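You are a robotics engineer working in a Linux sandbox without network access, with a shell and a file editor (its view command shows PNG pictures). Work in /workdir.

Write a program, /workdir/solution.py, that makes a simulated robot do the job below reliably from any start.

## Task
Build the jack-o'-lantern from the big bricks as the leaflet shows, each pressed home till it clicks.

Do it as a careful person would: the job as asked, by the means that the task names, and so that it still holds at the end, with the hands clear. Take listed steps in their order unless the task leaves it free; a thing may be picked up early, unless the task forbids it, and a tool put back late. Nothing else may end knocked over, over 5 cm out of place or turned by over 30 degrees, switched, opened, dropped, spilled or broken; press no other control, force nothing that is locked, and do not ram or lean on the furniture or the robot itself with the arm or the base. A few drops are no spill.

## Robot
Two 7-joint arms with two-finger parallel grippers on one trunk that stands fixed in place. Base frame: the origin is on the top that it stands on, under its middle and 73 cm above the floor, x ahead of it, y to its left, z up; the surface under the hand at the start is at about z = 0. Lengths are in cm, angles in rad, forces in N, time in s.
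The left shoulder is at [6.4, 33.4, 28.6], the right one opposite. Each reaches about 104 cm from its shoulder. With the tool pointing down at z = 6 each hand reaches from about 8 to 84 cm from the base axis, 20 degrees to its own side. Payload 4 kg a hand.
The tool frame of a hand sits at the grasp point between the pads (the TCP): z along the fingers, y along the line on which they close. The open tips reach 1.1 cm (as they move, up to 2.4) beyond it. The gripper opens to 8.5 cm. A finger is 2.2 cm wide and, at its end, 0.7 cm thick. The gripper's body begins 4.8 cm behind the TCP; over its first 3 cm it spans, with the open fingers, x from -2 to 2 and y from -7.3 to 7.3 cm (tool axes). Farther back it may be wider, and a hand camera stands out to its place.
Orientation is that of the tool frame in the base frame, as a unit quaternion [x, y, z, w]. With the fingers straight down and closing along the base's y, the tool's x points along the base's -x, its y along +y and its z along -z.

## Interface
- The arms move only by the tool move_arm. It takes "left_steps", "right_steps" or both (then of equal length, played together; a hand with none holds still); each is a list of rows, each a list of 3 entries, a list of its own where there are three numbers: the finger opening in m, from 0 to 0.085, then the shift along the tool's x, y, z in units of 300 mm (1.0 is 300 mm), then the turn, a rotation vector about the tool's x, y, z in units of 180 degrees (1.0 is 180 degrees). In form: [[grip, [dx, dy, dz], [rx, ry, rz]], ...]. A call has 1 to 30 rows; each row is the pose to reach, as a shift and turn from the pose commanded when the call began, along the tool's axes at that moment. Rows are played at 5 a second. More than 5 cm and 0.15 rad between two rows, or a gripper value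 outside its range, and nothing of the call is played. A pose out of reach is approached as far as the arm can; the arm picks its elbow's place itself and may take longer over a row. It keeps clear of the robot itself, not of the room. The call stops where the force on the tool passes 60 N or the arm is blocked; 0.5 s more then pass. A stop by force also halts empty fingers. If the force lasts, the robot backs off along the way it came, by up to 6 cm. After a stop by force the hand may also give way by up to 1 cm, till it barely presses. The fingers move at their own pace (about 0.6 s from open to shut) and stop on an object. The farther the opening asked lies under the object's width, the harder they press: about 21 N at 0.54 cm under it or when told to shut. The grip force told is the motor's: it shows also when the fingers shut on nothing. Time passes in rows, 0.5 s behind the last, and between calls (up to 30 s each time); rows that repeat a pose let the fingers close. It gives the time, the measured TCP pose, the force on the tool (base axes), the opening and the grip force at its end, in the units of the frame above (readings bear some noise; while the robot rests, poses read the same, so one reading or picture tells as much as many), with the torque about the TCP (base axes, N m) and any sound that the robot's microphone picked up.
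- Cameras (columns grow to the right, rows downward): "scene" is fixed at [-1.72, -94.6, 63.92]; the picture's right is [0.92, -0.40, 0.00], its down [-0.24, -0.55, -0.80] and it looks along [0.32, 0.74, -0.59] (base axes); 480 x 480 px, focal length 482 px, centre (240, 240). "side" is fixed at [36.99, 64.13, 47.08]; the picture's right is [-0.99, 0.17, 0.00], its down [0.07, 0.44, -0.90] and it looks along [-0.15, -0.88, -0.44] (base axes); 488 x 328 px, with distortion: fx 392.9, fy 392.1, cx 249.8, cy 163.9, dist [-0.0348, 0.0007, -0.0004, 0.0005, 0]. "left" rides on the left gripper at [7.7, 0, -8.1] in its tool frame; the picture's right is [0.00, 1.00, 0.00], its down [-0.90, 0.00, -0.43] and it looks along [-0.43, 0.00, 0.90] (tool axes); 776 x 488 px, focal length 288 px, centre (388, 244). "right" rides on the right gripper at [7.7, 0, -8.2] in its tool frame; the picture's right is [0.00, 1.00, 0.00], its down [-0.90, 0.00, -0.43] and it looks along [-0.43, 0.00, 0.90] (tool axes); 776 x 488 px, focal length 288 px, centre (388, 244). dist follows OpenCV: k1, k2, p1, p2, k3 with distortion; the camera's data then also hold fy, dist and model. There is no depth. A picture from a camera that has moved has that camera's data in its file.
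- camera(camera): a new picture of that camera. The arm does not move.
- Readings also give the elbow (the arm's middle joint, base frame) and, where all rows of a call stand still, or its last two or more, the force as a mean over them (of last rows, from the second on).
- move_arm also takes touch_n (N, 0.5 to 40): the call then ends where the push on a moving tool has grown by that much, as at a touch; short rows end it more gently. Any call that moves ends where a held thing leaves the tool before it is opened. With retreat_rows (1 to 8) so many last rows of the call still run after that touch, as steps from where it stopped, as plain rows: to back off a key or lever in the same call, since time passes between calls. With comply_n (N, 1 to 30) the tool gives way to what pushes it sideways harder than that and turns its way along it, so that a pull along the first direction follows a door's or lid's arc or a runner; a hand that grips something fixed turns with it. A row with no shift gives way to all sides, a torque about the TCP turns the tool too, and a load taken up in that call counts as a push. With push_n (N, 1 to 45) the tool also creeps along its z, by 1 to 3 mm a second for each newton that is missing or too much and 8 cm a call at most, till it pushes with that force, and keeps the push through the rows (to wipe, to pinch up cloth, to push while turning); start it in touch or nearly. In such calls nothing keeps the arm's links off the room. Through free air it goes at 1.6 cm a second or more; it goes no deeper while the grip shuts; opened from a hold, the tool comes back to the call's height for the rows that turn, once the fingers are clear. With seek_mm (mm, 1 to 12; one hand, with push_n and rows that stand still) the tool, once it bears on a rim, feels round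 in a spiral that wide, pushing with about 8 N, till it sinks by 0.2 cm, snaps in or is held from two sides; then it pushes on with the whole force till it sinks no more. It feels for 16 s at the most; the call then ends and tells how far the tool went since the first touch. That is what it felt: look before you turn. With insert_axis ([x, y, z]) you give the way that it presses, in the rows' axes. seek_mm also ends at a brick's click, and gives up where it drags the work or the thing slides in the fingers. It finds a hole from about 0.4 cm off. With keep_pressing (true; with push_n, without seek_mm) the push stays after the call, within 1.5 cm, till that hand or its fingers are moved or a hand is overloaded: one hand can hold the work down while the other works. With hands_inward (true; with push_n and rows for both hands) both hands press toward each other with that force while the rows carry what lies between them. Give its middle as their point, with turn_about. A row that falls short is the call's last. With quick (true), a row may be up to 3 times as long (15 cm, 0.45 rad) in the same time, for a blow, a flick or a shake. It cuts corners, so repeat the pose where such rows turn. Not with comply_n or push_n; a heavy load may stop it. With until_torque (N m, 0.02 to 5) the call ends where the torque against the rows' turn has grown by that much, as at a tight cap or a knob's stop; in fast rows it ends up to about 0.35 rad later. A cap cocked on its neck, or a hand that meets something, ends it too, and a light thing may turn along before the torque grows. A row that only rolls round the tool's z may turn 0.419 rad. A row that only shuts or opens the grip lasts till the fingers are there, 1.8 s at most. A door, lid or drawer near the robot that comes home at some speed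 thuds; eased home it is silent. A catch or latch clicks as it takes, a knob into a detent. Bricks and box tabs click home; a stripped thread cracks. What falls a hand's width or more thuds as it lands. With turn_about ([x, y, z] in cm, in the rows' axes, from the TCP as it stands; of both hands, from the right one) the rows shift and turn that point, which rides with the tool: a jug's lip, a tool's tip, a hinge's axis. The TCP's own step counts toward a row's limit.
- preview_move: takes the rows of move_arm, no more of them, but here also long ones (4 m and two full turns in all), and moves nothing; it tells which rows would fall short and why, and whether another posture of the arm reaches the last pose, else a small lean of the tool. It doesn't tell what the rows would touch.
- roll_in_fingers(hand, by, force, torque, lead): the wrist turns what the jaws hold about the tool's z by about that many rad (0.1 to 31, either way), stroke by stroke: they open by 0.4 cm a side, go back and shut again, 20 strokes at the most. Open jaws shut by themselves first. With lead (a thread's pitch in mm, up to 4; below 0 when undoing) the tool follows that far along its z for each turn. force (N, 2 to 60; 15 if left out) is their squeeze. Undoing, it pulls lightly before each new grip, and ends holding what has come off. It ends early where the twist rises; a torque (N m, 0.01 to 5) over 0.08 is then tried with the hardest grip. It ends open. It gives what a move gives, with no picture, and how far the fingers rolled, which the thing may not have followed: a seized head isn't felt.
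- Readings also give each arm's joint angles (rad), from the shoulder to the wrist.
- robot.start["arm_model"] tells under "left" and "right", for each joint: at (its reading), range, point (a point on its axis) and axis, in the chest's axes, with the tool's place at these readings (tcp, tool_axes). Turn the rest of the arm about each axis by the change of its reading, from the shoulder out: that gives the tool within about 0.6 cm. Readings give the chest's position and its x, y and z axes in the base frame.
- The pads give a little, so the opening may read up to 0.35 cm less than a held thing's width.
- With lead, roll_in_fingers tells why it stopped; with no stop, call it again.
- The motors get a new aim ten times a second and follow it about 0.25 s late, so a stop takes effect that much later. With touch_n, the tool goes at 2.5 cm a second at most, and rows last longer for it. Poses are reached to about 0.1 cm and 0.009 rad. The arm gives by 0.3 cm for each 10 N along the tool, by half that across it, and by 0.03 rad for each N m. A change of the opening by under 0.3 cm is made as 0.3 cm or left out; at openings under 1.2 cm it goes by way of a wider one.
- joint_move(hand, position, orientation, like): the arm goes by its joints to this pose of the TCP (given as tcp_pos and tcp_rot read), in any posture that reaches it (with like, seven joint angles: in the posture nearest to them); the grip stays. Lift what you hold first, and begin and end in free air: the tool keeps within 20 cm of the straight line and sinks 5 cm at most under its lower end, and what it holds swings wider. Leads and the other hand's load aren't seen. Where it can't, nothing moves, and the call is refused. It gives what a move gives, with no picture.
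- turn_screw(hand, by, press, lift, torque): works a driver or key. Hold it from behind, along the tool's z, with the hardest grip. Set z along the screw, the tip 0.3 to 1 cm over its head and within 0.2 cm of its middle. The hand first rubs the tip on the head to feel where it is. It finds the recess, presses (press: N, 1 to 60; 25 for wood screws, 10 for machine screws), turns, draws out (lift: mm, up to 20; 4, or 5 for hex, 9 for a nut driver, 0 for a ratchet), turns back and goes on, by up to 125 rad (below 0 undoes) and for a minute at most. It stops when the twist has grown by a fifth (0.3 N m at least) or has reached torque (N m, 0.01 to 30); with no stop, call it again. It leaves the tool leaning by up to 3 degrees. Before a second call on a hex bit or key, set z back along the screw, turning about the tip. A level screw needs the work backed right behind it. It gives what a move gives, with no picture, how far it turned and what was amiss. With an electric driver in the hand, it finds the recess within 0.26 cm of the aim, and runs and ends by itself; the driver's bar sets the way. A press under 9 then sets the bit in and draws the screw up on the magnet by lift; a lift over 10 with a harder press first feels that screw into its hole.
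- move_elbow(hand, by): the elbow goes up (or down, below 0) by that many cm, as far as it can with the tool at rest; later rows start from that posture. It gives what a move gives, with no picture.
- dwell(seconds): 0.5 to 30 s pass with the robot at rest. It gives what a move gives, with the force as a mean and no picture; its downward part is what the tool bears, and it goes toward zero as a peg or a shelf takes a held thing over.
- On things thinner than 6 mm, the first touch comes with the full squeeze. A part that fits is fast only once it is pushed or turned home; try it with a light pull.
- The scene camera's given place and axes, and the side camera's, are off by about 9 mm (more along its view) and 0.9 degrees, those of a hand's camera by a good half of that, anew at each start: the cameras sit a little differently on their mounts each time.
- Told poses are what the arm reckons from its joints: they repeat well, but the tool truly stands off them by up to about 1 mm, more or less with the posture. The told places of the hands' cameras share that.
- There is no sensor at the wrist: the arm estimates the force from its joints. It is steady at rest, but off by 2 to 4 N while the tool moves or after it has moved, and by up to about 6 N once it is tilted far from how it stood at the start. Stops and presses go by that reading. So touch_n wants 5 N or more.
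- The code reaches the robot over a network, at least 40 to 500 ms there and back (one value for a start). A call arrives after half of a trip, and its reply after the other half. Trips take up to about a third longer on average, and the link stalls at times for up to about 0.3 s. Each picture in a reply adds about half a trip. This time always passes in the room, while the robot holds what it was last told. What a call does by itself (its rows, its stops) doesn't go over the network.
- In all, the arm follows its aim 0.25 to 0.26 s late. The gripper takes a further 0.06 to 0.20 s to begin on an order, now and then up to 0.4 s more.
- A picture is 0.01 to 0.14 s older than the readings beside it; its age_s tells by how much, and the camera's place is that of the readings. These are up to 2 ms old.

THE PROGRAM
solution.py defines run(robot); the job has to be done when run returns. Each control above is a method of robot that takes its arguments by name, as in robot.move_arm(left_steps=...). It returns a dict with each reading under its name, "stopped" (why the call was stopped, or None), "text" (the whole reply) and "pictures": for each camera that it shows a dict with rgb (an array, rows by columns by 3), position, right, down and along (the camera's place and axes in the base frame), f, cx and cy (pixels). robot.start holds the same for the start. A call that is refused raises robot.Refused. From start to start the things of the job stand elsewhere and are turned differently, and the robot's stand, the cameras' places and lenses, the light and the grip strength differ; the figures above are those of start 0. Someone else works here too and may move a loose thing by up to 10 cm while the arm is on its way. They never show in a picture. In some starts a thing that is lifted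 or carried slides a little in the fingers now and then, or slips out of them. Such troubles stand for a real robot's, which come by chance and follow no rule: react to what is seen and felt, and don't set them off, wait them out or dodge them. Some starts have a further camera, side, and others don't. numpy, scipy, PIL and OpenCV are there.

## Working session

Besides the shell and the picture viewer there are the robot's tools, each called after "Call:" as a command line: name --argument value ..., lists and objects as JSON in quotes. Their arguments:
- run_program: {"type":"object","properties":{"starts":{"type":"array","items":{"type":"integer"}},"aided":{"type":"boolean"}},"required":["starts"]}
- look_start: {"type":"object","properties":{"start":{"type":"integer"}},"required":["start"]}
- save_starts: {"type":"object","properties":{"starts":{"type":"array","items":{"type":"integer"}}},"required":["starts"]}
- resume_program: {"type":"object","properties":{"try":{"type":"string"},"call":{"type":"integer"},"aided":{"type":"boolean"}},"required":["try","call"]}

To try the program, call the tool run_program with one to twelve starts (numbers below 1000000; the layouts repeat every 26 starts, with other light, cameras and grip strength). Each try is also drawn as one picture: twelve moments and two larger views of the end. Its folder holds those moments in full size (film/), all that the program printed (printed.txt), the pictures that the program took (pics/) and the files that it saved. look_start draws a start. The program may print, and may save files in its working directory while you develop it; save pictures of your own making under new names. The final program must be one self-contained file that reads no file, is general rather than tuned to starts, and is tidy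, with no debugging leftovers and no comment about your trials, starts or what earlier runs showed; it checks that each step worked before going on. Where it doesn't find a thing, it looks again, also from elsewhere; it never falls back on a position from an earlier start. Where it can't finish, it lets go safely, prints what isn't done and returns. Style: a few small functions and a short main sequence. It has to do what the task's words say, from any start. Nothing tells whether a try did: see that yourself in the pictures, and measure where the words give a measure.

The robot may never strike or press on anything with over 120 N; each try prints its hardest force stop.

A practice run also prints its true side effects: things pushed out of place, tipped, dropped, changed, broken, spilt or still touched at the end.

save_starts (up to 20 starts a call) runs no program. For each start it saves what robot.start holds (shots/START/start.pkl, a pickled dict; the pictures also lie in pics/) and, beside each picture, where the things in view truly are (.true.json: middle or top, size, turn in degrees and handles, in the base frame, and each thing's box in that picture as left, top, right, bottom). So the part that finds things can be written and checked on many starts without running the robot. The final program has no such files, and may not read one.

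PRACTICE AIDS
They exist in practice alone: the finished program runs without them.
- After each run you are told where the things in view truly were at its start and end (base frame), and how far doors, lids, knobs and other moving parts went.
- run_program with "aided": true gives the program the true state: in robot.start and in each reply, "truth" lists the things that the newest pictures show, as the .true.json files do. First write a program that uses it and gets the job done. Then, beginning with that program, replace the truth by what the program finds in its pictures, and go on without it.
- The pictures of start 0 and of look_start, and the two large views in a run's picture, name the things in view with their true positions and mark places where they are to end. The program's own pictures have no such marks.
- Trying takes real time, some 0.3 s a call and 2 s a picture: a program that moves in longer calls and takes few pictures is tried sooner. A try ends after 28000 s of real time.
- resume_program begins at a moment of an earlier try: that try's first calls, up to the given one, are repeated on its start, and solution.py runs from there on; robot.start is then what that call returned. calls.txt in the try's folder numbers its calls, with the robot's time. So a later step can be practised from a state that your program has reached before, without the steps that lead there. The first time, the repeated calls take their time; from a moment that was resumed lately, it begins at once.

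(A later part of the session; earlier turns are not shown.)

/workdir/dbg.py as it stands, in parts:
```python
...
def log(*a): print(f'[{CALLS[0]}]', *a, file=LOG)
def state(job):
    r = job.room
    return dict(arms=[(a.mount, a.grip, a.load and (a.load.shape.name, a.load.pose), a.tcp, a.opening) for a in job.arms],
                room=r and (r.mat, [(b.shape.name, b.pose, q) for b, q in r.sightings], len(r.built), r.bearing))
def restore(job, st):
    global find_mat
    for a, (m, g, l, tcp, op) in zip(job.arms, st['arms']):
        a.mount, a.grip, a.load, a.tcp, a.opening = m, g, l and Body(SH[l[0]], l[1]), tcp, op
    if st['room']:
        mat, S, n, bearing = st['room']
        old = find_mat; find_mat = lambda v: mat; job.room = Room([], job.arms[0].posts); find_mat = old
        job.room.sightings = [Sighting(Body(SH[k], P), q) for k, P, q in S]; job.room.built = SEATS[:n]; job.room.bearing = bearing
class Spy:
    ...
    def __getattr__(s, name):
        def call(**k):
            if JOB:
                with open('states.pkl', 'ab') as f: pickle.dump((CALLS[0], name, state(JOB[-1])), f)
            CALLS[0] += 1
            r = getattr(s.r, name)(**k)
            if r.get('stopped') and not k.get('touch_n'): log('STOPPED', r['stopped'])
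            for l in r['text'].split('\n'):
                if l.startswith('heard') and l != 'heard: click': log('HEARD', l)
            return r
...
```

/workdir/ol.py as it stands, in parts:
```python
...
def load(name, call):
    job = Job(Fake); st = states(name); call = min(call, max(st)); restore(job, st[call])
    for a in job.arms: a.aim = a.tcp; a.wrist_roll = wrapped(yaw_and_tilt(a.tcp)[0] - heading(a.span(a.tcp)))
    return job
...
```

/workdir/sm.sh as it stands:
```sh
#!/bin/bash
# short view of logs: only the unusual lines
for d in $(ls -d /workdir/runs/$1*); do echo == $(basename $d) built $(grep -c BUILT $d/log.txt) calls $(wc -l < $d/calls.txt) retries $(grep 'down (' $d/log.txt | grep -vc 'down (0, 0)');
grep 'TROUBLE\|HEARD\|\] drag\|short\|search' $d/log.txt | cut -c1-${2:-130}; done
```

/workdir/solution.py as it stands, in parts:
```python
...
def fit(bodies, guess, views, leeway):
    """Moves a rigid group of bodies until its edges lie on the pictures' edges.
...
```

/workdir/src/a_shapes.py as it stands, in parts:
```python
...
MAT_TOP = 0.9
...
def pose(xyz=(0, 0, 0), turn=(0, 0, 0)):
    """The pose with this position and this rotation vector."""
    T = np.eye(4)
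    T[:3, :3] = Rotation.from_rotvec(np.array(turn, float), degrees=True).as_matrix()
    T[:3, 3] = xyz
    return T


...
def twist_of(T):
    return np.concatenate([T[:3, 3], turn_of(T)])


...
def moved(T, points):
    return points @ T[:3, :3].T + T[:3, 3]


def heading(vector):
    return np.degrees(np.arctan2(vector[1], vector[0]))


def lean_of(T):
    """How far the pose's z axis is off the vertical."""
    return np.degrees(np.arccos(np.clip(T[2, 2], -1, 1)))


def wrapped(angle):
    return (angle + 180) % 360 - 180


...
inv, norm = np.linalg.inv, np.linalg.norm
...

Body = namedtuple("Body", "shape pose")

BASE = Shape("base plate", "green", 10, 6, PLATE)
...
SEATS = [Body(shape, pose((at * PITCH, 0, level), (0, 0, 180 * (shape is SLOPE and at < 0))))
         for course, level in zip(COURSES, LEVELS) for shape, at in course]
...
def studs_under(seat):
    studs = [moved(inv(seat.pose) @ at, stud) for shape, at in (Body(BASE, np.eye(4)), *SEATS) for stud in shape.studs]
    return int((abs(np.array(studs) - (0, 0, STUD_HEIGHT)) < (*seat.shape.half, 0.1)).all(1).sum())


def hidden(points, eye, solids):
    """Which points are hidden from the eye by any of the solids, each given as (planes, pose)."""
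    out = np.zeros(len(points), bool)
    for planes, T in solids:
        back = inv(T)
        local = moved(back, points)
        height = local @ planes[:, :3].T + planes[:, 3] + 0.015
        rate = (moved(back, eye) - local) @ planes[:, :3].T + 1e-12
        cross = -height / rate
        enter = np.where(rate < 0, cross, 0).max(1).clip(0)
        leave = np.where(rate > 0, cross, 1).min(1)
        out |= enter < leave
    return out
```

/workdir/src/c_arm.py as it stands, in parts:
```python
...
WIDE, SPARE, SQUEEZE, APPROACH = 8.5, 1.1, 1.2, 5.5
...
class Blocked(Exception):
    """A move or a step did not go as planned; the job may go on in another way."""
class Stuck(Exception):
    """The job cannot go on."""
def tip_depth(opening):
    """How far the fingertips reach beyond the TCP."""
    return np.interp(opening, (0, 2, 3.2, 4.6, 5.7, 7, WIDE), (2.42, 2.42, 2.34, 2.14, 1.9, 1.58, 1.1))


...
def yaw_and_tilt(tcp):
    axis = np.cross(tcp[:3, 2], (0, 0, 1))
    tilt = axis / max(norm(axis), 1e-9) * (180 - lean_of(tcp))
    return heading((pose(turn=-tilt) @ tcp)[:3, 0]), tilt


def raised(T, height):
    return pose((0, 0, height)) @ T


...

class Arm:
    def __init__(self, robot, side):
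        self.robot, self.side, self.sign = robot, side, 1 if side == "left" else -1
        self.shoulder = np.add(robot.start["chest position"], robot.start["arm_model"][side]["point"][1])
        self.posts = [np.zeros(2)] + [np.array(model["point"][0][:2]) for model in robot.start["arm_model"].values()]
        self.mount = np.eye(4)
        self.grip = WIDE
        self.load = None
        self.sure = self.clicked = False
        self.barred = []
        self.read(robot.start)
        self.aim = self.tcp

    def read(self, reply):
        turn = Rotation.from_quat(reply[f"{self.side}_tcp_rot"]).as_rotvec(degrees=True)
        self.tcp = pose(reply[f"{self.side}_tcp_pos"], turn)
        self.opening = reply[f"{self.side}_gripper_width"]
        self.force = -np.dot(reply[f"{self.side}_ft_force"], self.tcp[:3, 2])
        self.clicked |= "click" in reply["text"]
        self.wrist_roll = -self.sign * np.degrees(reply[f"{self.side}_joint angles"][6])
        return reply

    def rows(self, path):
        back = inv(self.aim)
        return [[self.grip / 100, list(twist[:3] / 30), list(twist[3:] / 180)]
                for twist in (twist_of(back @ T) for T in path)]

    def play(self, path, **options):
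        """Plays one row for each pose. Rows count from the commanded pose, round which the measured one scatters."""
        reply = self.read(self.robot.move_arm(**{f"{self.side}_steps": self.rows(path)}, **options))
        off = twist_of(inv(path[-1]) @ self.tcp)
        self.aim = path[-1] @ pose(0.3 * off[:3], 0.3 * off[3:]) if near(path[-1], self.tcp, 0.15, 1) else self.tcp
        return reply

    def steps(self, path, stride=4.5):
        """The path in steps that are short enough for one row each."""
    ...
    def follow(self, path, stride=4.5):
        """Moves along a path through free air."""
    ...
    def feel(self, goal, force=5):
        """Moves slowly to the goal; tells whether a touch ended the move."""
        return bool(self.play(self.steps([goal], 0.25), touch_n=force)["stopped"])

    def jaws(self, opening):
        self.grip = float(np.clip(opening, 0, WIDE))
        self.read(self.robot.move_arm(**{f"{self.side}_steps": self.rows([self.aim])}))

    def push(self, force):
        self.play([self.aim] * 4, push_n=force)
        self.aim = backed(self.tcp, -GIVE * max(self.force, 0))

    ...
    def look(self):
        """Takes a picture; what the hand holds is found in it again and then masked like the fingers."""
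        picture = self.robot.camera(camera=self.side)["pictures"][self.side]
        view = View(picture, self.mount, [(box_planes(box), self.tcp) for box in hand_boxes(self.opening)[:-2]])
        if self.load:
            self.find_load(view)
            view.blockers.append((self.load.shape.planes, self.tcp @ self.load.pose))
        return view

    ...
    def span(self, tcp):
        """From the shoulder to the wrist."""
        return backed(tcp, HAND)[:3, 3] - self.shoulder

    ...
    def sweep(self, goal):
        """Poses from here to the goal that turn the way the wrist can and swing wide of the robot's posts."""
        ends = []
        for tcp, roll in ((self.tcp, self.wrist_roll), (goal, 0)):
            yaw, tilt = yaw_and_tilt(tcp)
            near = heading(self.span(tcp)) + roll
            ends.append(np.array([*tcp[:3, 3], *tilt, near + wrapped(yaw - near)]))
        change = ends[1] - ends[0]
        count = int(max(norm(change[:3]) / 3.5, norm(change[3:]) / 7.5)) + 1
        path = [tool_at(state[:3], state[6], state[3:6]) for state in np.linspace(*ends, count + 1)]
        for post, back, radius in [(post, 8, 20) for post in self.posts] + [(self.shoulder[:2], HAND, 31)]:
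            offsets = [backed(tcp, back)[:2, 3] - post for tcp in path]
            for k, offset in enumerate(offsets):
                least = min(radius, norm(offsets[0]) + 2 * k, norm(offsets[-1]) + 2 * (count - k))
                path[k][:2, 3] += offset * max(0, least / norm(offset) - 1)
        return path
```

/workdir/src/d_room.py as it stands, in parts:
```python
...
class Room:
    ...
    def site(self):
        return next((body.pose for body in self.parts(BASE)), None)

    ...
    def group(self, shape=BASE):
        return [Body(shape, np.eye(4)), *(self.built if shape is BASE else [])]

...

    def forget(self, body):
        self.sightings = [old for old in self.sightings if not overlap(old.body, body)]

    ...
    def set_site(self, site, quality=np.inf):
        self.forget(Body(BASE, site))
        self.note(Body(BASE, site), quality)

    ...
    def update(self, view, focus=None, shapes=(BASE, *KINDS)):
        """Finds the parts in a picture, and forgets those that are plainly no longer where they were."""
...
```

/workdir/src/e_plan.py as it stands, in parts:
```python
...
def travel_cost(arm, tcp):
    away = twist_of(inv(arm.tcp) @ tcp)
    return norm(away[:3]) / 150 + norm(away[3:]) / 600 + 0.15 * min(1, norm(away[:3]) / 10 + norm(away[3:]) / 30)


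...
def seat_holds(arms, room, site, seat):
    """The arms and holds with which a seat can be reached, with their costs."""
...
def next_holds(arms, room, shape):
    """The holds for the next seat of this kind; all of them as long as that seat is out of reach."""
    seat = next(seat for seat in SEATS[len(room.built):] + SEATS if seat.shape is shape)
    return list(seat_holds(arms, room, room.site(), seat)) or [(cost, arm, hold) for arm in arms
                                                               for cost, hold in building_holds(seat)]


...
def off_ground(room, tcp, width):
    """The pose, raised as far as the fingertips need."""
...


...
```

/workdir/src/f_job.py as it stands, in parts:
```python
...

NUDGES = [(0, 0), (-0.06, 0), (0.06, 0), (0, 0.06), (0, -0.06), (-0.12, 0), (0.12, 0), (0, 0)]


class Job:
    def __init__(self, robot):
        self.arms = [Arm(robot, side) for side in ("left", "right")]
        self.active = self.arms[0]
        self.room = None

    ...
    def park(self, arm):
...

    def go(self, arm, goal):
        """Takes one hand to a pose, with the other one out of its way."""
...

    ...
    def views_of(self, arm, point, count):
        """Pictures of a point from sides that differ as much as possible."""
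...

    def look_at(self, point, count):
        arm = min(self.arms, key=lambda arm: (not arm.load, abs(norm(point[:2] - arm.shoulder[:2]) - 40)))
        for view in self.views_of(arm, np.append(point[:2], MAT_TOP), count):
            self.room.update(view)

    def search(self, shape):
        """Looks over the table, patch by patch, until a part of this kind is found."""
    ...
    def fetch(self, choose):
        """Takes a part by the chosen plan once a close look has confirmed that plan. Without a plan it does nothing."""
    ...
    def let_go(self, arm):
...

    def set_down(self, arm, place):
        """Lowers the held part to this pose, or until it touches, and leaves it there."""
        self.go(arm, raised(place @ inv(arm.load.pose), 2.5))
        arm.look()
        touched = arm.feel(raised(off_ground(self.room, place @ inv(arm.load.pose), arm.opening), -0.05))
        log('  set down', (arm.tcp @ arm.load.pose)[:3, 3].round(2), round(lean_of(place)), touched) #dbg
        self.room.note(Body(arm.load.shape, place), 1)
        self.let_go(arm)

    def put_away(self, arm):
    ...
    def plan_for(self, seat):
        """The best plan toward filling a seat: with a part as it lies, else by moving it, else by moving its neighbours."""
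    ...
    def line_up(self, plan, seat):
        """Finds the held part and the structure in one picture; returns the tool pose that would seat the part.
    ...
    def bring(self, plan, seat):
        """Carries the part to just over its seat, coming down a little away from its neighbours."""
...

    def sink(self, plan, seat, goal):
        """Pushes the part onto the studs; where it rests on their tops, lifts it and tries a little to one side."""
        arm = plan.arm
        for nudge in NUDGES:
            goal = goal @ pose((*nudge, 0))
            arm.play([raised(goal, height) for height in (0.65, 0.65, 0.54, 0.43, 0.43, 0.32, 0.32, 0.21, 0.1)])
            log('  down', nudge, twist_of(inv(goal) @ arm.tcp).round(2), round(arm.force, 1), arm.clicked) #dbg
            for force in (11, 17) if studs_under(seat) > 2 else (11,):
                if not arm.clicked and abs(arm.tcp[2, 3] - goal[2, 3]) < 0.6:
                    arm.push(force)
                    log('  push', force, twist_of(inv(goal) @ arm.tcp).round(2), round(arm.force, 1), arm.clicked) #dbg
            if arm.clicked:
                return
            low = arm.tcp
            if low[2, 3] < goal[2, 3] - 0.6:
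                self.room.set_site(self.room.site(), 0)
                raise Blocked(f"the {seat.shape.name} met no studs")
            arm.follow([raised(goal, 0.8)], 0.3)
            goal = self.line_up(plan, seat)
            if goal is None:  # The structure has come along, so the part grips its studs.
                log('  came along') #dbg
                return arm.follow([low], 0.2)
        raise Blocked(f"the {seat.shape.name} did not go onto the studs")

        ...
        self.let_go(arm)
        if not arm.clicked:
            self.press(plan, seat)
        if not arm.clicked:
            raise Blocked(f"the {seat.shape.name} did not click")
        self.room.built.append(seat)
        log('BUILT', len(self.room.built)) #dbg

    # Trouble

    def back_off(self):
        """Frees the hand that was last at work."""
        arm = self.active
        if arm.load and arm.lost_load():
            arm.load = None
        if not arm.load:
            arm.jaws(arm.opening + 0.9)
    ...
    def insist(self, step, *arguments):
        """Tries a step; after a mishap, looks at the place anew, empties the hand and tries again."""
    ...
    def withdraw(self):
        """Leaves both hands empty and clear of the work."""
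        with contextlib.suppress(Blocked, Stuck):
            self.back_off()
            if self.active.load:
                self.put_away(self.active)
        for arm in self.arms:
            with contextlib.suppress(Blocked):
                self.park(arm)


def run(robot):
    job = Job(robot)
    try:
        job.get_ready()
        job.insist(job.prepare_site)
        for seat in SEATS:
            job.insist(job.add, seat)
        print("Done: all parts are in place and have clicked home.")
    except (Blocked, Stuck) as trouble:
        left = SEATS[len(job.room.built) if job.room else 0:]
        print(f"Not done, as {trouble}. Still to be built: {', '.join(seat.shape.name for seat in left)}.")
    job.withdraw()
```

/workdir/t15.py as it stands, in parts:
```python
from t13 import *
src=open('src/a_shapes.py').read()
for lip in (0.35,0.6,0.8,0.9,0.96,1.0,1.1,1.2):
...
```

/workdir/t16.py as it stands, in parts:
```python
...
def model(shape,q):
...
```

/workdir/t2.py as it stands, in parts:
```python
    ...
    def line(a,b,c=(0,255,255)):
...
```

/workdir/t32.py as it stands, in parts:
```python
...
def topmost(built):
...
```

```bash
cd /workdir; python - <<'E'
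import re
def sub(path, old, new, count=1):
    s=open(path).read(); assert s.count(old)>=1, (path, old); open(path,'w').write(s.replace(old,new) if count==0 else s.replace(old,new,count))
c='src/c_arm.py'
sub(c,'''class Arm:
    def __init__(self, robot, side):
        self.robot, self.side, self.sign = robot, side, 1 if side == "left" else -1
        self.shoulder = np.add(robot.start["chest position"], robot.start["arm_model"][side]["point"][1])
        self.posts = [np.zeros(2)] + [np.array(model["point"][0][:2]) for model in robot.start["arm_model"].values()]
        self.mount = np.eye(4)
        self.grip = WIDE
        self.load = None
        self.sure = self.clicked = False
        self.barred = []
        self.read(robot.start)
''','''class Link:
    """Passes calls on to the robot and counts the joints that it has heard click home and not pop off again."""

    def __init__(self, robot):
        self.robot, self.joints = robot, 0

    def call(self, control, **arguments):
        try:
            reply = getattr(self.robot, control)(**arguments)
        except self.robot.Refused as refusal:
            raise Blocked(f"the robot refused a call: {refusal}") from refusal
        heard = " ".join(line for line in reply["text"].splitlines() if line.startswith("heard"))
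        self.joints += heard.count("click") - heard.count("pop")
        return reply


class Arm:
    def __init__(self, link, start, side):
        self.link, self.side, self.sign = link, side, 1 if side == "left" else -1
        self.shoulder = np.add(start["chest position"], start["arm_model"][side]["point"][1])
        self.posts = [np.zeros(2)] + [np.array(model["point"][0][:2]) for model in start["arm_model"].values()]
        self.mount = np.eye(4)
        self.grip = WIDE
        self.load, self.sure = None, False
        self.barred = []
        self.read(start)
''')
sub(c,'''        self.clicked |= "click" in reply["text"]\n''','')
sub(c,'''self.read(self.robot.move_arm(**{f"{self.side}_steps": self.rows(path)}, **options))''','''self.read(self.link.call("move_arm", **{f"{self.side}_steps": self.rows(path)}, **options))''')
sub(c,'''self.read(self.robot.move_arm(**{f"{self.side}_steps": self.rows([self.aim])}))''','''self.read(self.link.call("move_arm", **{f"{self.side}_steps": self.rows([self.aim])}))''')
sub(c,'''self.robot.camera(camera=self.side)''','''self.link.call("camera", camera=self.side)''')
sub(c,'''        for tcp, roll in ((self.tcp, self.wrist_roll), (goal, 0)):
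            yaw, tilt = yaw_and_tilt(tcp)
            near = heading(self.span(tcp)) + roll
            ends.append(np.array([*tcp[:3, 3], *tilt, near + wrapped(yaw - near)]))''','''        for tcp, roll in ((self.tcp, self.wrist_roll), (goal, 0)):
            yaw, tilt = yaw_and_tilt(tcp)
            about = heading(self.span(tcp)) + roll
            ends.append(np.array([*tcp[:3, 3], *tilt, about + wrapped(yaw - about)]))''')

a='src/a_shapes.py'
sub(a,'''Body = namedtuple("Body", "shape pose")
''','''class Body(namedtuple("Body", "shape pose")):
    """A part in a pose; it equals only itself."""

    __eq__, __hash__ = object.__eq__, object.__hash__

''')
sub(a,'''def hidden(points''','''def topmost(seats):
    """Those of the seats that no other one covers."""
    return [seat for seat in seats if not any(
        at[2, 3] > seat.pose[2, 3] and abs(at[0, 3] - seat.pose[0, 3]) < shape.half[0] + seat.shape.half[0]
        for shape, at in seats)]


def hidden(points''') if 'def hidden(points' in open(a).read() else None

e='src/e_plan.py'
sub(e,'''next(seat for seat in SEATS[len(room.built):] + SEATS if seat.shape is shape)''','''next(seat for seat in room.to_build() + SEATS if seat.shape is shape)''')
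d='src/d_room.py'
sub(d,'''    def forget(self, body):''','''    def to_build(self):
        return [seat for seat in SEATS if seat not in self.built]

    def evidence(self, views, seat):
        """By how many edge samples the structure matches the pictures better with this part than without it."""
        others = [body for body in self.group() if body is not seat]
        fits = [fit(bodies, self.site(), views, (0.3, 0.3, 0.1, 0.3, 0.3, 2)) for bodies in (others + [seat], others)]
        return fits[0].found - fits[0].missing - (fits[1].found - fits[1].missing)

    def forget(self, body):''')

f='src/f_job.py'
sub(f,'''NUDGES = [(0, 0), (-0.06, 0), (0.06, 0), (0, 0.06), (0, -0.06), (-0.12, 0), (0.12, 0), (0, 0)]
''','''NUDGES = [(-0.04, 0.02), (-0.1, 0.02), (-0.04, 0.07), (0.02, 0.02), (-0.04, -0.04), (-0.15, 0.02), (0.08, 0.02)]
HOME = 0.16  # a part that is less than this over its seat is on the studs
''')
sub(f,'''        self.arms = [Arm(robot, side) for side in ("left", "right")]
''','''        self.link = Link(robot)
        self.arms = [Arm(self.link, robot.start, side) for side in ("left", "right")]
''')
sub(f,'''        for view in self.views_of(arm, np.append(point[:2], MAT_TOP), count):
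            self.room.update(view)
''','''        views = list(self.views_of(arm, np.append(point[:2], MAT_TOP), count))
        for view in views:
            self.room.update(view)
        return views
''')
sub(f,'''        touched = arm.feel(raised(off_ground(self.room, place @ inv(arm.load.pose), arm.opening), -0.05))
        log('  set down', (arm.tcp @ arm.load.pose)[:3, 3].round(2), round(lean_of(place)), touched) #dbg''','''        arm.feel(raised(off_ground(self.room, place @ inv(arm.load.pose), arm.opening), -0.05))
        log('  set down', (arm.tcp @ arm.load.pose)[:3, 3].round(2), round(lean_of(place))) #dbg''')
s=open(f).read()
i=s.index('    def sink(self'); j=s.index('    # Trouble')
s=s[:i]+'''    def clicked(self, count, height):
        """Whether so many joints have clicked. A click while the part is still at a height over its seat isn't its own."""
        self.link.joints = min(self.link.joints, count - (height > HOME))
        return self.link.joints == count

    def sink(self, plan, seat, goal):
        """Pushes the part onto the studs; where it rests on their tops, lifts it and tries a little to one side."""
        arm, count = plan.arm, len(self.room.built) + 1
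        for nudge in NUDGES:
            goal = goal @ pose((*nudge, 0))
            arm.play([raised(goal, height) for height in (0.65, 0.65, 0.54, 0.43, 0.43, 0.32, 0.32, 0.21, 0.1)])
            log('  down', nudge, twist_of(inv(goal) @ arm.tcp).round(2), round(arm.force, 1), self.link.joints) #dbg
            for force in (11, 17) if studs_under(seat) > 2 else (11,):
                height = arm.tcp[2, 3] - goal[2, 3]
                if not self.clicked(count, height) and abs(height) < 0.6:
                    arm.push(force)
                    log('  push', force, twist_of(inv(goal) @ arm.tcp).round(2), round(arm.force, 1), self.link.joints) #dbg
            low, height = arm.tcp, arm.tcp[2, 3] - goal[2, 3]
            if self.clicked(count, height) or abs(height) < HOME:
                return
            if height < -0.6:
                self.room.set_site(self.room.site(), 0)
                raise Blocked(f"the {seat.shape.name} met no studs")
            arm.follow([raised(goal, 0.8)], 0.3)
            goal = self.line_up(plan, seat)
            if goal is None:  # The structure has come along, so the part grips its studs.
                log('  came along') #dbg
                return arm.follow([low], 0.2)
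        raise Blocked(f"the {seat.shape.name} did not go onto the studs")

    def press(self, seat):
        """Presses on a part with the fingertips, harder and harder, until it clicks; tells whether it is on its seat."""
        room, home = self.room, self.room.site() @ seat.pose
        holds = [(cost + 3 * travel_cost(arm, home @ hold), arm, home @ hold)
                 for cost, arm, hold in seat_holds(self.arms, room, room.site(), seat)]
        if not holds:
            raise Blocked(f"the {seat.shape.name} is out of reach")
        _, arm, top = min(holds, key=lambda hold: hold[0])
        arm.grip = 0.9
        top[2, 3] = moved(home, seat.shape.outline)[:, 2].max() + tip_depth(arm.grip)
        self.go(arm, raised(top, 2.2))
        arm.feel(raised(top, 0.1))
        for force in np.linspace(8, min(45, 8 * studs_under(seat)), 5)[[1, 2, 3, 4, 4]]:
            arm.push(force)
            height = arm.tcp[2, 3] - top[2, 3]
            log('  press', force, seat.shape.name, twist_of(inv(top) @ arm.tcp).round(2), round(arm.force, 1), self.link.joints) #dbg
            if self.clicked(len(room.built), height) or abs(height) > 0.6:
                break
        arm.play(arm.steps([raised(top, 3)], 1.5))
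        return -0.6 < height < 0.3

    def firm_up(self):
        """As long as a click is missing, presses on the topmost parts, the newest first."""
        built = self.room.built
        for seat in topmost(built)[::-1]:
            if self.link.joints < len(built) and not self.press(seat):
                built.remove(seat)
                raise Blocked(f"the {seat.shape.name} is not on its seat")
        if self.link.joints < len(built): log('TROUBLE no click', self.link.joints, len(built)) #dbg
        self.link.joints = len(built)

    def add(self, seat):
        for _ in range(12):
            plan = self.fetch(lambda: self.plan_for(seat))
            if plan is None:
                self.search(seat.shape)
            elif plan.goal is not None:
                self.set_down(plan.arm, plan.goal @ plan.hold)
            else:
                break
        else:
            raise Stuck(f"no {seat.shape.name} could be taken")
        self.sink(plan, seat, self.bring(plan, seat))
        self.room.built.append(seat)
        self.let_go(plan.arm)

    def build(self, seats):
        """Fills those of the seats that are empty and sees to it that every part has clicked."""
        self.firm_up()
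        for seat in seats:
            if seat not in self.room.built:
                self.add(seat)
                self.firm_up()
                log('BUILT', len(self.room.built)) #dbg

    def inspect(self):
        """Looks at the finished structure from three sides and puts back a topmost part that has come off."""
        self.build(SEATS)
        views = self.look_at(self.room.site()[:3, 3], 3)
        log('inspect', [int(self.room.evidence(views, seat)) for seat in SEATS]) #dbg
        for seat in SEATS[::-1]:
            if self.room.evidence(views, seat) < -20:
                trouble = Blocked if seat in topmost(self.room.built) else Stuck
                self.room.built.remove(seat)
                raise trouble(f"the {seat.shape.name} is not on its seat")

'''+s[j:]
s=s.replace('''        for seat in SEATS:
            job.insist(job.add, seat)
''','''        for count in range(len(SEATS)):
            job.insist(job.build, SEATS[:count + 1])
        job.insist(job.inspect)
''').replace('''left = SEATS[len(job.room.built) if job.room else 0:]''','''left = job.room.to_build() if job.room else SEATS''')
s=s.replace('''        with contextlib.suppress(Blocked, Stuck):
            self.back_off()
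            if self.active.load:
                self.put_away(self.active)
        for arm in self.arms:
            with contextlib.suppress(Blocked):
                self.park(arm)
''','''        with contextlib.suppress(Blocked, Stuck):
            self.back_off()
            if self.active.load:
                self.put_away(self.active)
        for arm in self.arms:
            with contextlib.suppress(Blocked):
                while arm.load and arm.tcp[2, 3] > 3 and not arm.feel(raised(arm.aim, -2)):
                    pass
                if arm.load:
                    self.let_go(arm)
                self.park(arm)
''')
open(f,'w').write(s)
sub('dbg.py',"if l.startswith('heard') and l != 'heard: click': log('HEARD', l)","if l.startswith('heard'): log('  sound' if l == 'heard: click' else 'HEARD', l)")
sub('dbg.py',"len(r.built), r.bearing))","[SEATS.index(s) for s in r.built], r.bearing))")
sub('dbg.py',"job.room.built = SEATS[:n];","job.room.built = SEATS[:n] if isinstance(n, int) else [SEATS[k] for k in n]; job.link.joints = len(job.room.built);")
E
grep -n "def topmost" src/*.py; ./mk.sh; sed -n '/^class Body/,/^BASE/p' solution.py; python - <<'E'
from collections import namedtuple
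import numpy as np
class Body(namedtuple("Body", "shape pose")):
    __eq__, __hash__ = object.__eq__, object.__hash__
a,b=Body(1,np.eye(4)),Body(1,np.eye(4))
print(a in [b], a in [b,a], [b,a].index(a))
E
```

```text
src/a_shapes.py:145:def topmost(seats):
1553 solution.py
class Body(namedtuple("Body", "shape pose")):
    """A part in a pose; it equals only itself."""

    __eq__, __hash__ = object.__eq__, object.__hash__


BASE = Shape("base plate", "green", 10, 6, PLATE)
False True 1
```

Call:
run_program --starts '[139,140,141,142,145,146,147,148]'

```text
start 139: the program ran to its end; ended at 1028 s after 508 calls; force stops 0; side effects: none; picture: runs/031_start139/film.png
truly, at the start (base frame, cm): green base plate middle [30.3, -9.9, 1.4], turned 176.0 degrees; orange two-by-three brick middle [16.5, -33.9, 1.8], turned -53.0 degrees; orange two-by-three brick middle [19.7, 3.8, 2.1], turned 89.0 degrees; orange two-by-two brick middle [25.2, -27.5, 2.1], turned -19.0 degrees; black two-by-four brick middle [42.9, 5.8, 2.1], turned 173.0 degrees; orange two-by-two brick middle [42.1, -0.9, 2.1], turned -67.0 degrees; orange two-by-three brick middle [38.5, 42.1, 2.1], turned -165.0 degrees; yellow two-by-two brick middle [46.7, 11.7, 2.1], turned 90.0 degrees; orange two-by-three brick middle [32.5, -45.2, 2.1], turned 63.0 degrees; orange one-by-two brick middle [29.2, 36.6, 2.1], turned 42.0 degrees; black two-by-two brick middle [47.4, 36.5, 2.1], turned -160.0 degrees; orange two-by-two brick middle [48.6, -29.1, 2.1], turned -102.0 degrees; black two-by-two brick middle [26.9, 8.1, 2.1], turned 148.0 degrees; orange one-by-two brick middle [33.4, 9.9, 2.1], turned -178.0 degrees; orange two-by-two sloped brick middle [20.6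, 10.3, 2.1], turned 124.0 degrees; orange two-by-four brick middle [45.9, 27.4, 2.1], turned -164.0 degrees
truly, at the end (base frame, cm): green base plate middle [30.7, -10.0, 1.4], turned 176.0 degrees; orange two-by-three brick middle [34.7, -10.3, 6.6], turned -4.0 degrees; orange two-by-three brick middle [28.3, -9.9, 2.7], turned 176.0 degrees; orange two-by-two brick middle [30.7, -10.0, 8.5], turned 176.0 degrees; black two-by-four brick middle [30.7, -10.0, 4.6], turned 176.0 degrees; orange two-by-two brick middle [25.9, -9.7, 4.6], turned 86.0 degrees; orange two-by-three brick middle [26.7, -9.8, 6.6], turned 176.0 degrees; yellow two-by-two brick middle [30.7, -10.0, 6.6], turned -4.0 degrees; orange two-by-three brick middle [33.1, -10.2, 2.7], turned -4.0 degrees; orange one-by-two brick middle [36.3, -10.4, 8.5], turned 86.0 degrees; black two-by-two brick middle [27.5, -9.8, 8.5], turned -94.0 degrees; orange two-by-two brick middle [35.5, -10.4, 4.6], turned 176.0 degrees; black two-by-two brick middle [33.9, -10.2, 8.5], turned 176.0 degrees; orange one-by-two brick middle [25.1, -9.6, 8.5], turned 86.0 degrees; orange two-by-two sloped brick middle [25.9, -9.7, 10.4], turned 176.0 degrees; orange two-by-four brick middle [30.7, -10.0, 10.4], turned 176.0 degrees
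Done: all parts are in place and have clicked home.

start 140: the program ran to its end; ended at 982 s after 504 calls; force stops 0; side effects: none; picture: runs/031_start140/film.png
truly, at the start (base frame, cm): green base plate middle [26.6, -5.6, 1.4], turned 79.0 degrees; orange two-by-three brick middle [17.2, -29.7, 2.1], turned 39.0 degrees; orange two-by-three brick middle [44.9, -31.7, 2.1], turned 153.0 degrees; orange two-by-two brick middle [45.9, -39.1, 2.1], turned 76.0 degrees; black two-by-four brick middle [44.9, 8.2, 2.1], turned 28.0 degrees; orange two-by-two brick middle [46.1, -9.7, 2.1], turned -87.0 degrees; orange two-by-three brick middle [19.1, 27.9, 2.1], turned -178.0 degrees; yellow two-by-two brick middle [41.8, 2.0, 2.1], turned -171.0 degrees; orange two-by-three brick middle [26.5, -46.1, 2.1], turned -82.0 degrees; orange one-by-two brick middle [32.1, 6.4, 2.1], turned 77.0 degrees; black two-by-two brick middle [42.5, 26.7, 2.1], turned 167.0 degrees; orange two-by-two brick middle [24.4, -26.0, 2.1], turned -147.0 degrees; black two-by-two brick middle [31.7, 38.5, 2.1], turned -115.0 degrees; orange one-by-two brick middle [23.2, 8.3, 2.1], turned 175.0 degrees; orange two-by-two sloped brick middle [16.9, 19.4, 2.1], turned 103.0 degrees; orange two-by-four brick middle [22.0, 39.3, 2.1], turned -116.0 degrees
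truly, at the end (base frame, cm): green base plate middle [26.9, -5.8, 1.4], turned 79.0 degrees; orange two-by-three brick middle [27.7, -1.9, 6.6], turned -101.0 degrees; orange two-by-three brick middle [27.4, -3.5, 2.7], turned -101.0 degrees; orange two-by-two brick middle [26.9, -5.8, 8.5], turned 79.0 degrees; black two-by-four brick middle [26.9, -5.8, 4.6], turned 79.0 degrees; orange two-by-two brick middle [26.0, -10.5, 4.6], turned -11.0 degrees; orange two-by-three brick middle [26.4, -8.2, 2.7], turned -101.0 degrees; yellow two-by-two brick middle [26.9, -5.8, 6.6], turned 169.0 degrees; orange two-by-three brick middle [26.1, -9.7, 6.6], turned 79.0 degrees; orange one-by-two brick middle [28.0, -0.3, 8.5], turned -11.0 degrees; black two-by-two brick middle [27.5, -2.7, 8.5], turned 169.0 degrees; orange two-by-two brick middle [27.8, -1.1, 4.6], turned 169.0 degrees; black two-by-two brick middle [26.3, -9.0, 8.5], turned -101.0 degrees; orange one-by-two brick middle [25.8, -11.3, 8.5], turned 169.0 degrees; orange two-by-two sloped brick middle [26.0, -10.5, 10.4], turned -101.0 degrees; orange two-by-four brick middle [26.9, -5.8, 10.4], turned -101.0 degrees
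Done: all parts are in place and have clicked home.

start 141: the program ran to its end; ended at 951 s after 488 calls; force stops 0; side effects: none; picture: runs/031_start141/film.png
truly, at the start (base frame, cm): green base plate middle [19.0, 3.0, 1.4], turned 7.0 degrees; orange two-by-three brick middle [37.8, -32.9, 2.1], turned 72.0 degrees; orange two-by-three brick middle [34.4, -24.9, 2.1], turned 179.0 degrees; orange two-by-two brick middle [19.5, -16.7, 2.1], turned 9.0 degrees; black two-by-four brick middle [47.9, 23.8, 2.1], turned -96.0 degrees; orange two-by-two brick middle [41.5, 3.4, 2.1], turned -147.0 degrees; orange two-by-three brick middle [18.1, 47.6, 2.1], turned -176.0 degrees; yellow two-by-two brick middle [47.3, 4.1, 2.1], turned -58.0 degrees; orange two-by-three brick middle [33.7, 13.4, 2.1], turned 155.0 degrees; orange one-by-two brick middle [36.8, 25.2, 2.1], turned -169.0 degrees; black two-by-two brick middle [48.8, 39.8, 2.1], turned 1.0 degrees; orange two-by-two brick middle [24.7, -27.4, 2.1], turned 91.0 degrees; black two-by-two brick middle [20.5, 13.9, 2.1], turned 104.0 degrees; orange one-by-two brick middle [49.2, 34.6, 2.1], turned 179.0 degrees; orange two-by-two sloped brick middle [34.1, 31.6, 2.1], turned 138.0 degrees; orange two-by-four brick middle [27.0, 34.6, 2.1], turned -137.0 degrees
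truly, at the end (base frame, cm): green base plate middle [29.0, 2.9, 1.4], turned 6.0 degrees; orange two-by-three brick middle [25.0, 2.5, 6.6], turned 6.0 degrees; orange two-by-three brick middle [26.6, 2.6, 2.7], turned 6.0 degrees; orange two-by-two brick middle [33.8, 3.4, 4.6], turned 6.0 degrees; black two-by-four brick middle [29.0, 2.9, 4.6], turned -174.0 degrees; orange two-by-two brick middle [24.2, 2.4, 4.6], turned -174.0 degrees; orange two-by-three brick middle [33.0, 3.3, 6.6], turned -174.0 degrees; yellow two-by-two brick middle [29.0, 2.9, 6.6], turned 96.0 degrees; orange two-by-three brick middle [31.4, 3.2, 2.7], turned -174.0 degrees; orange one-by-two brick middle [34.6, 3.5, 8.5], turned 96.0 degrees; black two-by-two brick middle [25.8, 2.5, 8.5], turned -84.0 degrees; orange two-by-two brick middle [29.0, 2.9, 8.5], turned -84.0 degrees; black two-by-two brick middle [32.2, 3.2, 8.5], turned 96.0 degrees; orange one-by-two brick middle [23.5, 2.3, 8.5], turned -84.0 degrees; orange two-by-two sloped brick middle [33.8, 3.4, 10.4], turned 6.0 degrees; orange two-by-four brick middle [29.0, 2.9, 10.4], turned 6.0 degrees
Done: all parts are in place and have clicked home.

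start 142: the program ran to its end; ended at 1216 s after 525 calls; force stops 0; side effects: none; picture: runs/031_start142/film.png
truly, at the start (base frame, cm): green base plate middle [23.7, 4.4, 1.4], turned 50.0 degrees; orange two-by-three brick middle [24.3, -16.0, 2.1], turned 10.0 degrees; orange two-by-three brick middle [29.9, -32.0, 2.1], turned 38.0 degrees; orange two-by-two brick middle [31.1, -17.3, 2.1], turned 128.0 degrees; black two-by-four brick middle [44.5, 16.7, 2.1], turned -95.0 degrees; orange two-by-two brick middle [45.7, 9.8, 2.1], turned -74.0 degrees; orange two-by-three brick middle [18.7, 29.0, 2.1], turned -21.0 degrees; yellow two-by-two brick middle [38.7, -4.6, 2.1], turned -105.0 degrees; orange two-by-three brick middle [16.5, -26.8, 1.9], turned 141.0 degrees; orange one-by-two brick middle [43.6, 32.7, 2.1], turned -104.0 degrees; black two-by-two brick middle [22.6, 36.8, 2.1], turned -159.0 degrees; orange two-by-two brick middle [25.7, -23.3, 2.1], turned 111.0 degrees; black two-by-two brick middle [41.1, 37.6, 2.1], turned -5.0 degrees; orange one-by-two brick middle [43.2, 44.6, 2.1], turned -97.0 degrees; orange two-by-two sloped brick middle [16.6, 46.8, 2.1], turned -80.0 degrees; orange two-by-four brick middle [23.6, 50.0, 2.1], turned 37.0 degrees
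truly, at the end (base frame, cm): green base plate middle [24.0, 4.5, 1.4], turned 49.0 degrees; orange two-by-three brick middle [25.5, 6.3, 2.7], turned -131.0 degrees; orange two-by-three brick middle [26.6, 7.6, 6.6], turned -131.0 degrees; orange two-by-two brick middle [20.9, 0.9, 4.6], turned 139.0 degrees; black two-by-four brick middle [24.0, 4.5, 4.6], turned -131.0 degrees; orange two-by-two brick middle [27.1, 8.2, 4.6], turned -131.0 degrees; orange two-by-three brick middle [22.4, 2.7, 2.7], turned 49.0 degrees; yellow two-by-two brick middle [24.0, 4.5, 6.6], turned -131.0 degrees; orange two-by-three brick middle [21.4, 1.5, 6.6], turned 49.0 degrees; orange one-by-two brick middle [20.4, 0.3, 8.5], turned 139.0 degrees; black two-by-two brick middle [21.9, 2.1, 8.5], turned -131.0 degrees; orange two-by-two brick middle [24.0, 4.5, 8.5], turned 139.0 degrees; black two-by-two brick middle [26.1, 6.9, 8.5], turned 139.0 degrees; orange one-by-two brick middle [27.6, 8.8, 8.5], turned 139.0 degrees; orange two-by-two sloped brick middle [16.6, 46.8, 2.1], turned -80.0 degrees; orange two-by-four brick middle [24.0, 4.5, 10.4], turned -131.0 degrees
Not done, as the orange slope is no longer where it was. Still to be built: orange slope, green 2x3 plate, brown 2x2, brown tile.

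start 145: the program ran to its end; ended at 1349 s after 587 calls; force stops 0; side effects: none; picture: runs/031_start145/film.png
truly, at the start (base frame, cm): green base plate middle [21.5, -0.1, 1.4], turned -176.0 degrees; orange two-by-three brick middle [45.5, -19.1, 2.1], turned 40.0 degrees; orange two-by-three brick middle [18.2, -13.4, 2.1], turned -97.0 degrees; orange two-by-two brick middle [17.2, -21.8, 1.9], turned -43.0 degrees; black two-by-four brick middle [45.4, 11.5, 2.1], turned -64.0 degrees; orange two-by-two brick middle [44.9, -11.2, 2.1], turned -97.0 degrees; orange two-by-three brick middle [21.6, 51.4, 2.1], turned 20.0 degrees; yellow two-by-two brick middle [38.3, 4.6, 2.1], turned 127.0 degrees; orange two-by-three brick middle [19.0, -28.4, 2.1], turned -90.0 degrees; orange one-by-two brick middle [18.4, 16.3, 2.1], turned 172.0 degrees; black two-by-two brick middle [16.6, 22.2, 1.7], turned -139.0 degrees; orange two-by-two brick middle [37.4, -21.3, 2.1], turned 73.0 degrees; black two-by-two brick middle [36.2, 43.5, 2.1], turned -39.0 degrees; orange one-by-two brick middle [16.6, 35.0, 1.7], turned 177.0 degrees; orange two-by-two sloped brick middle [17.9, 39.8, 2.1], turned -160.0 degrees; orange two-by-four brick middle [49.1, 33.5, 2.1], turned 135.0 degrees
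truly, at the end (base frame, cm): green base plate middle [29.5, -0.1, 1.4], turned -175.0 degrees; orange two-by-three brick middle [27.1, -0.3, 2.7], turned 5.0 degrees; orange two-by-three brick middle [31.9, 0.1, 2.7], turned 5.0 degrees; orange two-by-two brick middle [29.5, -0.1, 8.5], turned -85.0 degrees; black two-by-four brick middle [29.5, -0.1, 4.6], turned 5.0 degrees; orange two-by-two brick middle [24.7, -0.5, 4.6], turned 95.0 degrees; orange two-by-three brick middle [33.5, 0.3, 6.6], turned 5.0 degrees; yellow two-by-two brick middle [29.5, -0.1, 6.6], turned 95.0 degrees; orange two-by-three brick middle [25.5, -0.4, 6.6], turned 5.0 degrees; orange one-by-two brick middle [23.9, -0.5, 8.5], turned 95.0 degrees; black two-by-two brick middle [32.7, 0.2, 8.5], turned -175.0 degrees; orange two-by-two brick middle [34.3, 0.3, 4.6], turned -175.0 degrees; black two-by-two brick middle [26.3, -0.3, 8.5], turned 5.0 degrees; orange one-by-two brick middle [35.1, 0.4, 8.5], turned -85.0 degrees; orange two-by-two sloped brick middle [34.3, 0.3, 10.4], turned 5.0 degrees; orange two-by-four brick middle [29.5, -0.1, 10.4], turned 5.0 degrees
Done: all parts are in place and have clicked home.

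start 146: the program ran to its end; ended at 1335 s after 606 calls; force stops 0; side effects: none; picture: runs/031_start146/film.png
truly, at the start (base frame, cm): green base plate middle [22.7, -22.0, 1.4], turned 68.0 degrees; orange two-by-three brick middle [19.2, -44.9, 2.1], turned 63.0 degrees; orange two-by-three brick middle [49.3, -48.9, 2.1], turned 156.0 degrees; orange two-by-two brick middle [42.2, -57.0, 2.1], turned -54.0 degrees; black two-by-four brick middle [48.6, -9.0, 2.1], turned -102.0 degrees; orange two-by-two brick middle [43.6, -17.9, 2.1], turned -87.0 degrees; orange two-by-three brick middle [19.9, -2.1, 2.1], turned -71.0 degrees; yellow two-by-two brick middle [47.8, -41.9, 2.1], turned 17.0 degrees; orange two-by-three brick middle [32.8, -47.4, 2.1], turned 75.0 degrees; orange one-by-two brick middle [15.3, 6.1, 0.8], turned 81.0 degrees; black two-by-two brick middle [27.6, -8.5, 2.1], turned 175.0 degrees; orange two-by-two brick middle [33.7, -65.1, 2.1], turned 5.0 degrees; black two-by-two brick middle [36.8, -32.8, 2.1], turned -125.0 degrees; orange one-by-two brick middle [27.8, 10.8, 2.1], turned 120.0 degrees; orange two-by-two sloped brick middle [38.0, 10.6, 2.1], turned 72.0 degrees; orange two-by-four brick middle [35.5, -2.8, 2.1], turned -148.0 degrees
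truly, at the end (base frame, cm): green base plate middle [22.7, -22.6, 1.4], turned 66.0 degrees; orange two-by-three brick middle [21.8, -24.8, 2.7], turned 66.0 degrees; orange two-by-three brick middle [24.4, -19.0, 6.6], turned 66.0 degrees; orange two-by-two brick middle [20.8, -27.0, 4.6], turned 156.0 degrees; black two-by-four brick middle [22.7, -22.6, 4.6], turned -114.0 degrees; orange two-by-two brick middle [24.7, -18.2, 4.6], turned -114.0 degrees; orange two-by-three brick middle [23.7, -20.4, 2.7], turned -114.0 degrees; yellow two-by-two brick middle [22.8, -22.7, 6.6], turned -114.0 degrees; orange two-by-three brick middle [21.2, -26.3, 6.6], turned 66.0 degrees; orange one-by-two brick middle [20.5, -27.8, 8.5], turned 156.0 degrees; black two-by-two brick middle [24.0, -19.7, 8.5], turned 156.0 degrees; orange two-by-two brick middle [22.8, -22.7, 8.5], turned -113.0 degrees; black two-by-two brick middle [21.5, -25.6, 8.5], turned 156.0 degrees; orange one-by-two brick middle [25.0, -17.5, 8.5], turned 156.0 degrees; orange two-by-two sloped brick middle [24.7, -18.3, 10.4], turned 66.0 degrees; orange two-by-four brick middle [22.8, -22.7, 10.4], turned -114.0 degrees
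Done: all parts are in place and have clicked home.

start 147: the program ran to its end; ended at 1053 s after 575 calls; force stops 0; side effects: none; picture: runs/031_start147/film.png
truly, at the start (base frame, cm): green base plate middle [26.0, -8.6, 1.4], turned -89.0 degrees; orange two-by-three brick middle [34.8, -48.0, 2.1], turned -43.0 degrees; orange two-by-three brick middle [27.3, -25.7, 2.1], turned -137.0 degrees; orange two-by-two brick middle [15.3, -41.2, 2.1], turned 28.0 degrees; black two-by-four brick middle [40.4, 7.2, 2.1], turned -103.0 degrees; orange two-by-two brick middle [40.1, -16.0, 2.1], turned -116.0 degrees; orange two-by-three brick middle [31.3, 11.7, 2.1], turned 95.0 degrees; yellow two-by-two brick middle [34.3, -4.8, 2.1], turned 101.0 degrees; orange two-by-three brick middle [19.3, -28.8, 2.1], turned 86.0 degrees; orange one-by-two brick middle [41.4, 17.8, 2.1], turned 41.0 degrees; black two-by-two brick middle [35.8, 29.0, 2.1], turned -9.0 degrees; orange two-by-two brick middle [25.0, -37.4, 2.1], turned -77.0 degrees; black two-by-two brick middle [13.4, 7.2, 2.1], turned -134.0 degrees; orange one-by-two brick middle [31.3, 4.0, 2.1], turned 176.0 degrees; orange two-by-two sloped brick middle [19.2, 3.2, 2.1], turned -13.0 degrees; orange two-by-four brick middle [21.4, 13.6, 2.1], turned 140.0 degrees
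truly, at the end (base frame, cm): green base plate middle [25.7, -8.3, 1.4], turned -89.0 degrees; orange two-by-three brick middle [25.8, -12.3, 6.6], turned 91.0 degrees; orange two-by-three brick middle [25.7, -5.9, 2.7], turned 91.0 degrees; orange two-by-two brick middle [25.8, -8.3, 8.5], turned 1.0 degrees; black two-by-four brick middle [25.8, -8.3, 4.6], turned -89.0 degrees; orange two-by-two brick middle [25.7, -3.5, 4.6], turned -89.0 degrees; orange two-by-three brick middle [25.8, -10.7, 2.7], turned 91.0 degrees; yellow two-by-two brick middle [25.8, -8.3, 6.6], turned -179.0 degrees; orange two-by-three brick middle [25.7, -4.3, 6.6], turned 91.0 degrees; orange one-by-two brick middle [25.9, -13.9, 8.5], turned 1.0 degrees; black two-by-two brick middle [25.7, -5.1, 8.5], turned 1.0 degrees; orange two-by-two brick middle [25.9, -13.1, 4.6], turned -89.0 degrees; black two-by-two brick middle [25.8, -11.5, 8.5], turned -89.0 degrees; orange one-by-two brick middle [25.6, -2.7, 8.5], turned -179.0 degrees; orange two-by-two sloped brick middle [25.7, -3.5, 10.4], turned 92.0 degrees; orange two-by-four brick middle [25.8, -8.3, 10.4], turned 91.0 degrees
Done: all parts are in place and have clicked home.

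start 148: the program ran to its end; ended at 1175 s after 547 calls; force stops 0; side effects: none; picture: runs/031_start148/film.png
truly, at the start (base frame, cm): green base plate middle [30.0, -22.8, 1.4], turned -89.0 degrees; orange two-by-three brick middle [23.9, -44.8, 2.1], turned -30.0 degrees; orange two-by-three brick middle [24.9, -60.4, 2.1], turned 141.0 degrees; orange two-by-two brick middle [31.5, -57.4, 2.1], turned -53.0 degrees; black two-by-four brick middle [40.9, -14.6, 2.1], turned 126.0 degrees; orange two-by-two brick middle [46.3, -32.3, 2.1], turned -122.0 degrees; orange two-by-three brick middle [16.4, 11.2, 1.8], turned -44.0 degrees; yellow two-by-two brick middle [46.4, -39.3, 2.1], turned 1.0 degrees; orange two-by-three brick middle [42.8, -57.8, 2.1], turned -88.0 degrees; orange one-by-two brick middle [21.1, 3.8, 2.1], turned 69.0 degrees; black two-by-two brick middle [27.5, 11.4, 2.1], turned 7.0 degrees; orange two-by-two brick middle [34.2, -63.3, 2.1], turned 99.0 degrees; black two-by-two brick middle [35.4, 5.5, 2.1], turned -40.0 degrees; orange one-by-two brick middle [30.3, -4.0, 2.1], turned 36.0 degrees; orange two-by-two sloped brick middle [34.1, 17.2, 2.1], turned -150.0 degrees; orange two-by-four brick middle [18.4, -5.7, 2.1], turned 52.0 degrees
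truly, at the end (base frame, cm): green base plate middle [30.3, -23.2, 1.4], turned -89.0 degrees; orange two-by-three brick middle [30.3, -25.6, 2.7], turned -89.0 degrees; orange two-by-three brick middle [30.4, -27.2, 6.6], turned 91.0 degrees; orange two-by-two brick middle [30.3, -23.2, 8.5], turned -89.0 degrees; black two-by-four brick middle [30.3, -23.2, 4.6], turned 91.0 degrees; orange two-by-two brick middle [30.4, -28.0, 4.6], turned -179.0 degrees; orange two-by-three brick middle [30.3, -19.2, 6.6], turned 91.0 degrees; yellow two-by-two brick middle [30.3, -23.2, 6.6], turned 1.0 degrees; orange two-by-three brick middle [30.3, -20.8, 2.7], turned -89.0 degrees; orange one-by-two brick middle [30.3, -17.6, 8.5], turned 1.0 degrees; black two-by-two brick middle [30.4, -26.4, 8.5], turned 1.0 degrees; orange two-by-two brick middle [30.3, -18.4, 4.6], turned 1.0 degrees; black two-by-two brick middle [30.3, -20.0, 8.5], turned -179.0 degrees; orange one-by-two brick middle [30.4, -28.8, 8.5], turned -179.0 degrees; orange two-by-two sloped brick middle [30.4, -28.0, 10.4], turned -89.0 degrees; orange two-by-four brick middle [30.3, -23.2, 10.4], turned -89.0 degrees
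Done: all parts are in place and have clicked home.
```

```bash
cd /workdir; mkdir -p keep/src_031; cp src/* keep/src_031/; ./sm.sh 031 150; grep -h inspect runs/031*/log.txt; for d in runs/031*; do grep -c 'sound' $d/log.txt; done
```

```text
== 031_start139 built 19 calls 508 retries 25
[148]   short right_joint angles: [0.323, 0.483, -0.347, 2.063, 0.278, 0.634, -1.168] | stopped in row 14 (right hand): the held thing left the tool; 
[148] TROUBLE the right hand did not get through: stopped in row 14 (right hand): the held thing left the tool; the commanded pose is now the measured
== 031_start140 built 19 calls 504 retries 20
[275] TROUBLE the jaws did not close on the black 2x2 [42.6 26.7  3.9]
== 031_start141 built 19 calls 488 retries 23
[66] drag [10.  0.  0.] 1 right [20.6  3.1  3.9] tilt 0 cost 0.2
== 031_start142 built 15 calls 525 retries 20
[190] TROUBLE the orange 2x3 has slid in the fingers [26.5  7.5 11.9]
[453] TROUBLE the orange slope is no longer where it was [16.  51.   8.4]
[463] TROUBLE the orange slope is no longer where it was [14.8 50.5  7.9]
[472] TROUBLE the orange slope is no longer where it was [14.6 51.1  7.9]
[482] TROUBLE the orange slope is no longer where it was [14.8 51.   8. ]
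[492] TROUBLE the orange slope is no longer where it was [14.8 51.   7.9]
[502] TROUBLE the orange slope is no longer where it was [14.7 51.   7.9]
[512] TROUBLE the orange slope is no longer where it was [14.7 51.1  8. ]
[522] TROUBLE the orange slope is no longer where it was [16.5 51.1  8.4]
== 031_start145 built 19 calls 587 retries 20
[59] TROUBLE the green 2x3 plate is no longer where it was [26.5  7.4  9.2]
[79] drag [8. 0. 0.] 1 left [21.4 -0.1  4. ] tilt 0 cost 0.0
== 031_start146 built 19 calls 606 retries 21
[237] HEARD heard: pop
[411]   short left_joint angles: [0.929, 0.586, -0.084, 1.974, -0.056, 0.801, -0.354] | stopped in row 7 (left hand): the held thing left the tool; th
[411] TROUBLE the left hand did not get through: stopped in row 7 (left hand): the held thing left the tool; the commanded pose is now the measured on
== 031_start147 built 19 calls 575 retries 27
[300] TROUBLE the black 2x2 has slid in the fingers [25.7 -5.  11.1]
== 031_start148 built 19 calls 547 retries 26
[504] inspect [119, 111, 201, 80, 73, 99, 103, 58, 90, 152, 109, 37, 44, 306, 203, 363, 138, 106, 219]
[501] inspect [54, 57, 94, 31, 34, 27, 19, 15, 6, 70, 59, 15, 11, 191, 167, 336, 120, 82, 189]
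[485] inspect [122, 151, 213, 63, 86, 98, 122, 111, 100, 148, 150, 46, 47, 340, 249, 361, 216, 133, 249]
[583] inspect [90, 88, 153, 71, 71, 79, 78, 92, 63, 109, 87, 38, 40, 269, 230, 291, 184, 173, 277]
[602] inspect [89, 88, 155, 54, 26, 69, 63, 43, 26, 118, 109, 27, 34, 197, 349, 274, 253, 88, 218]
[572] inspect [116, 95, 166, 86, 75, 67, 73, 66, 67, 107, 120, 27, 8, 217, 280, 252, 139, 121, 228]
[544] inspect [59, 69, 125, 83, 28, 35, 15, 30, 37, 96, 85, 22, 15, 134, 279, 192, 158, 131, 263]
19
19
19
15
19
20
19
19
```

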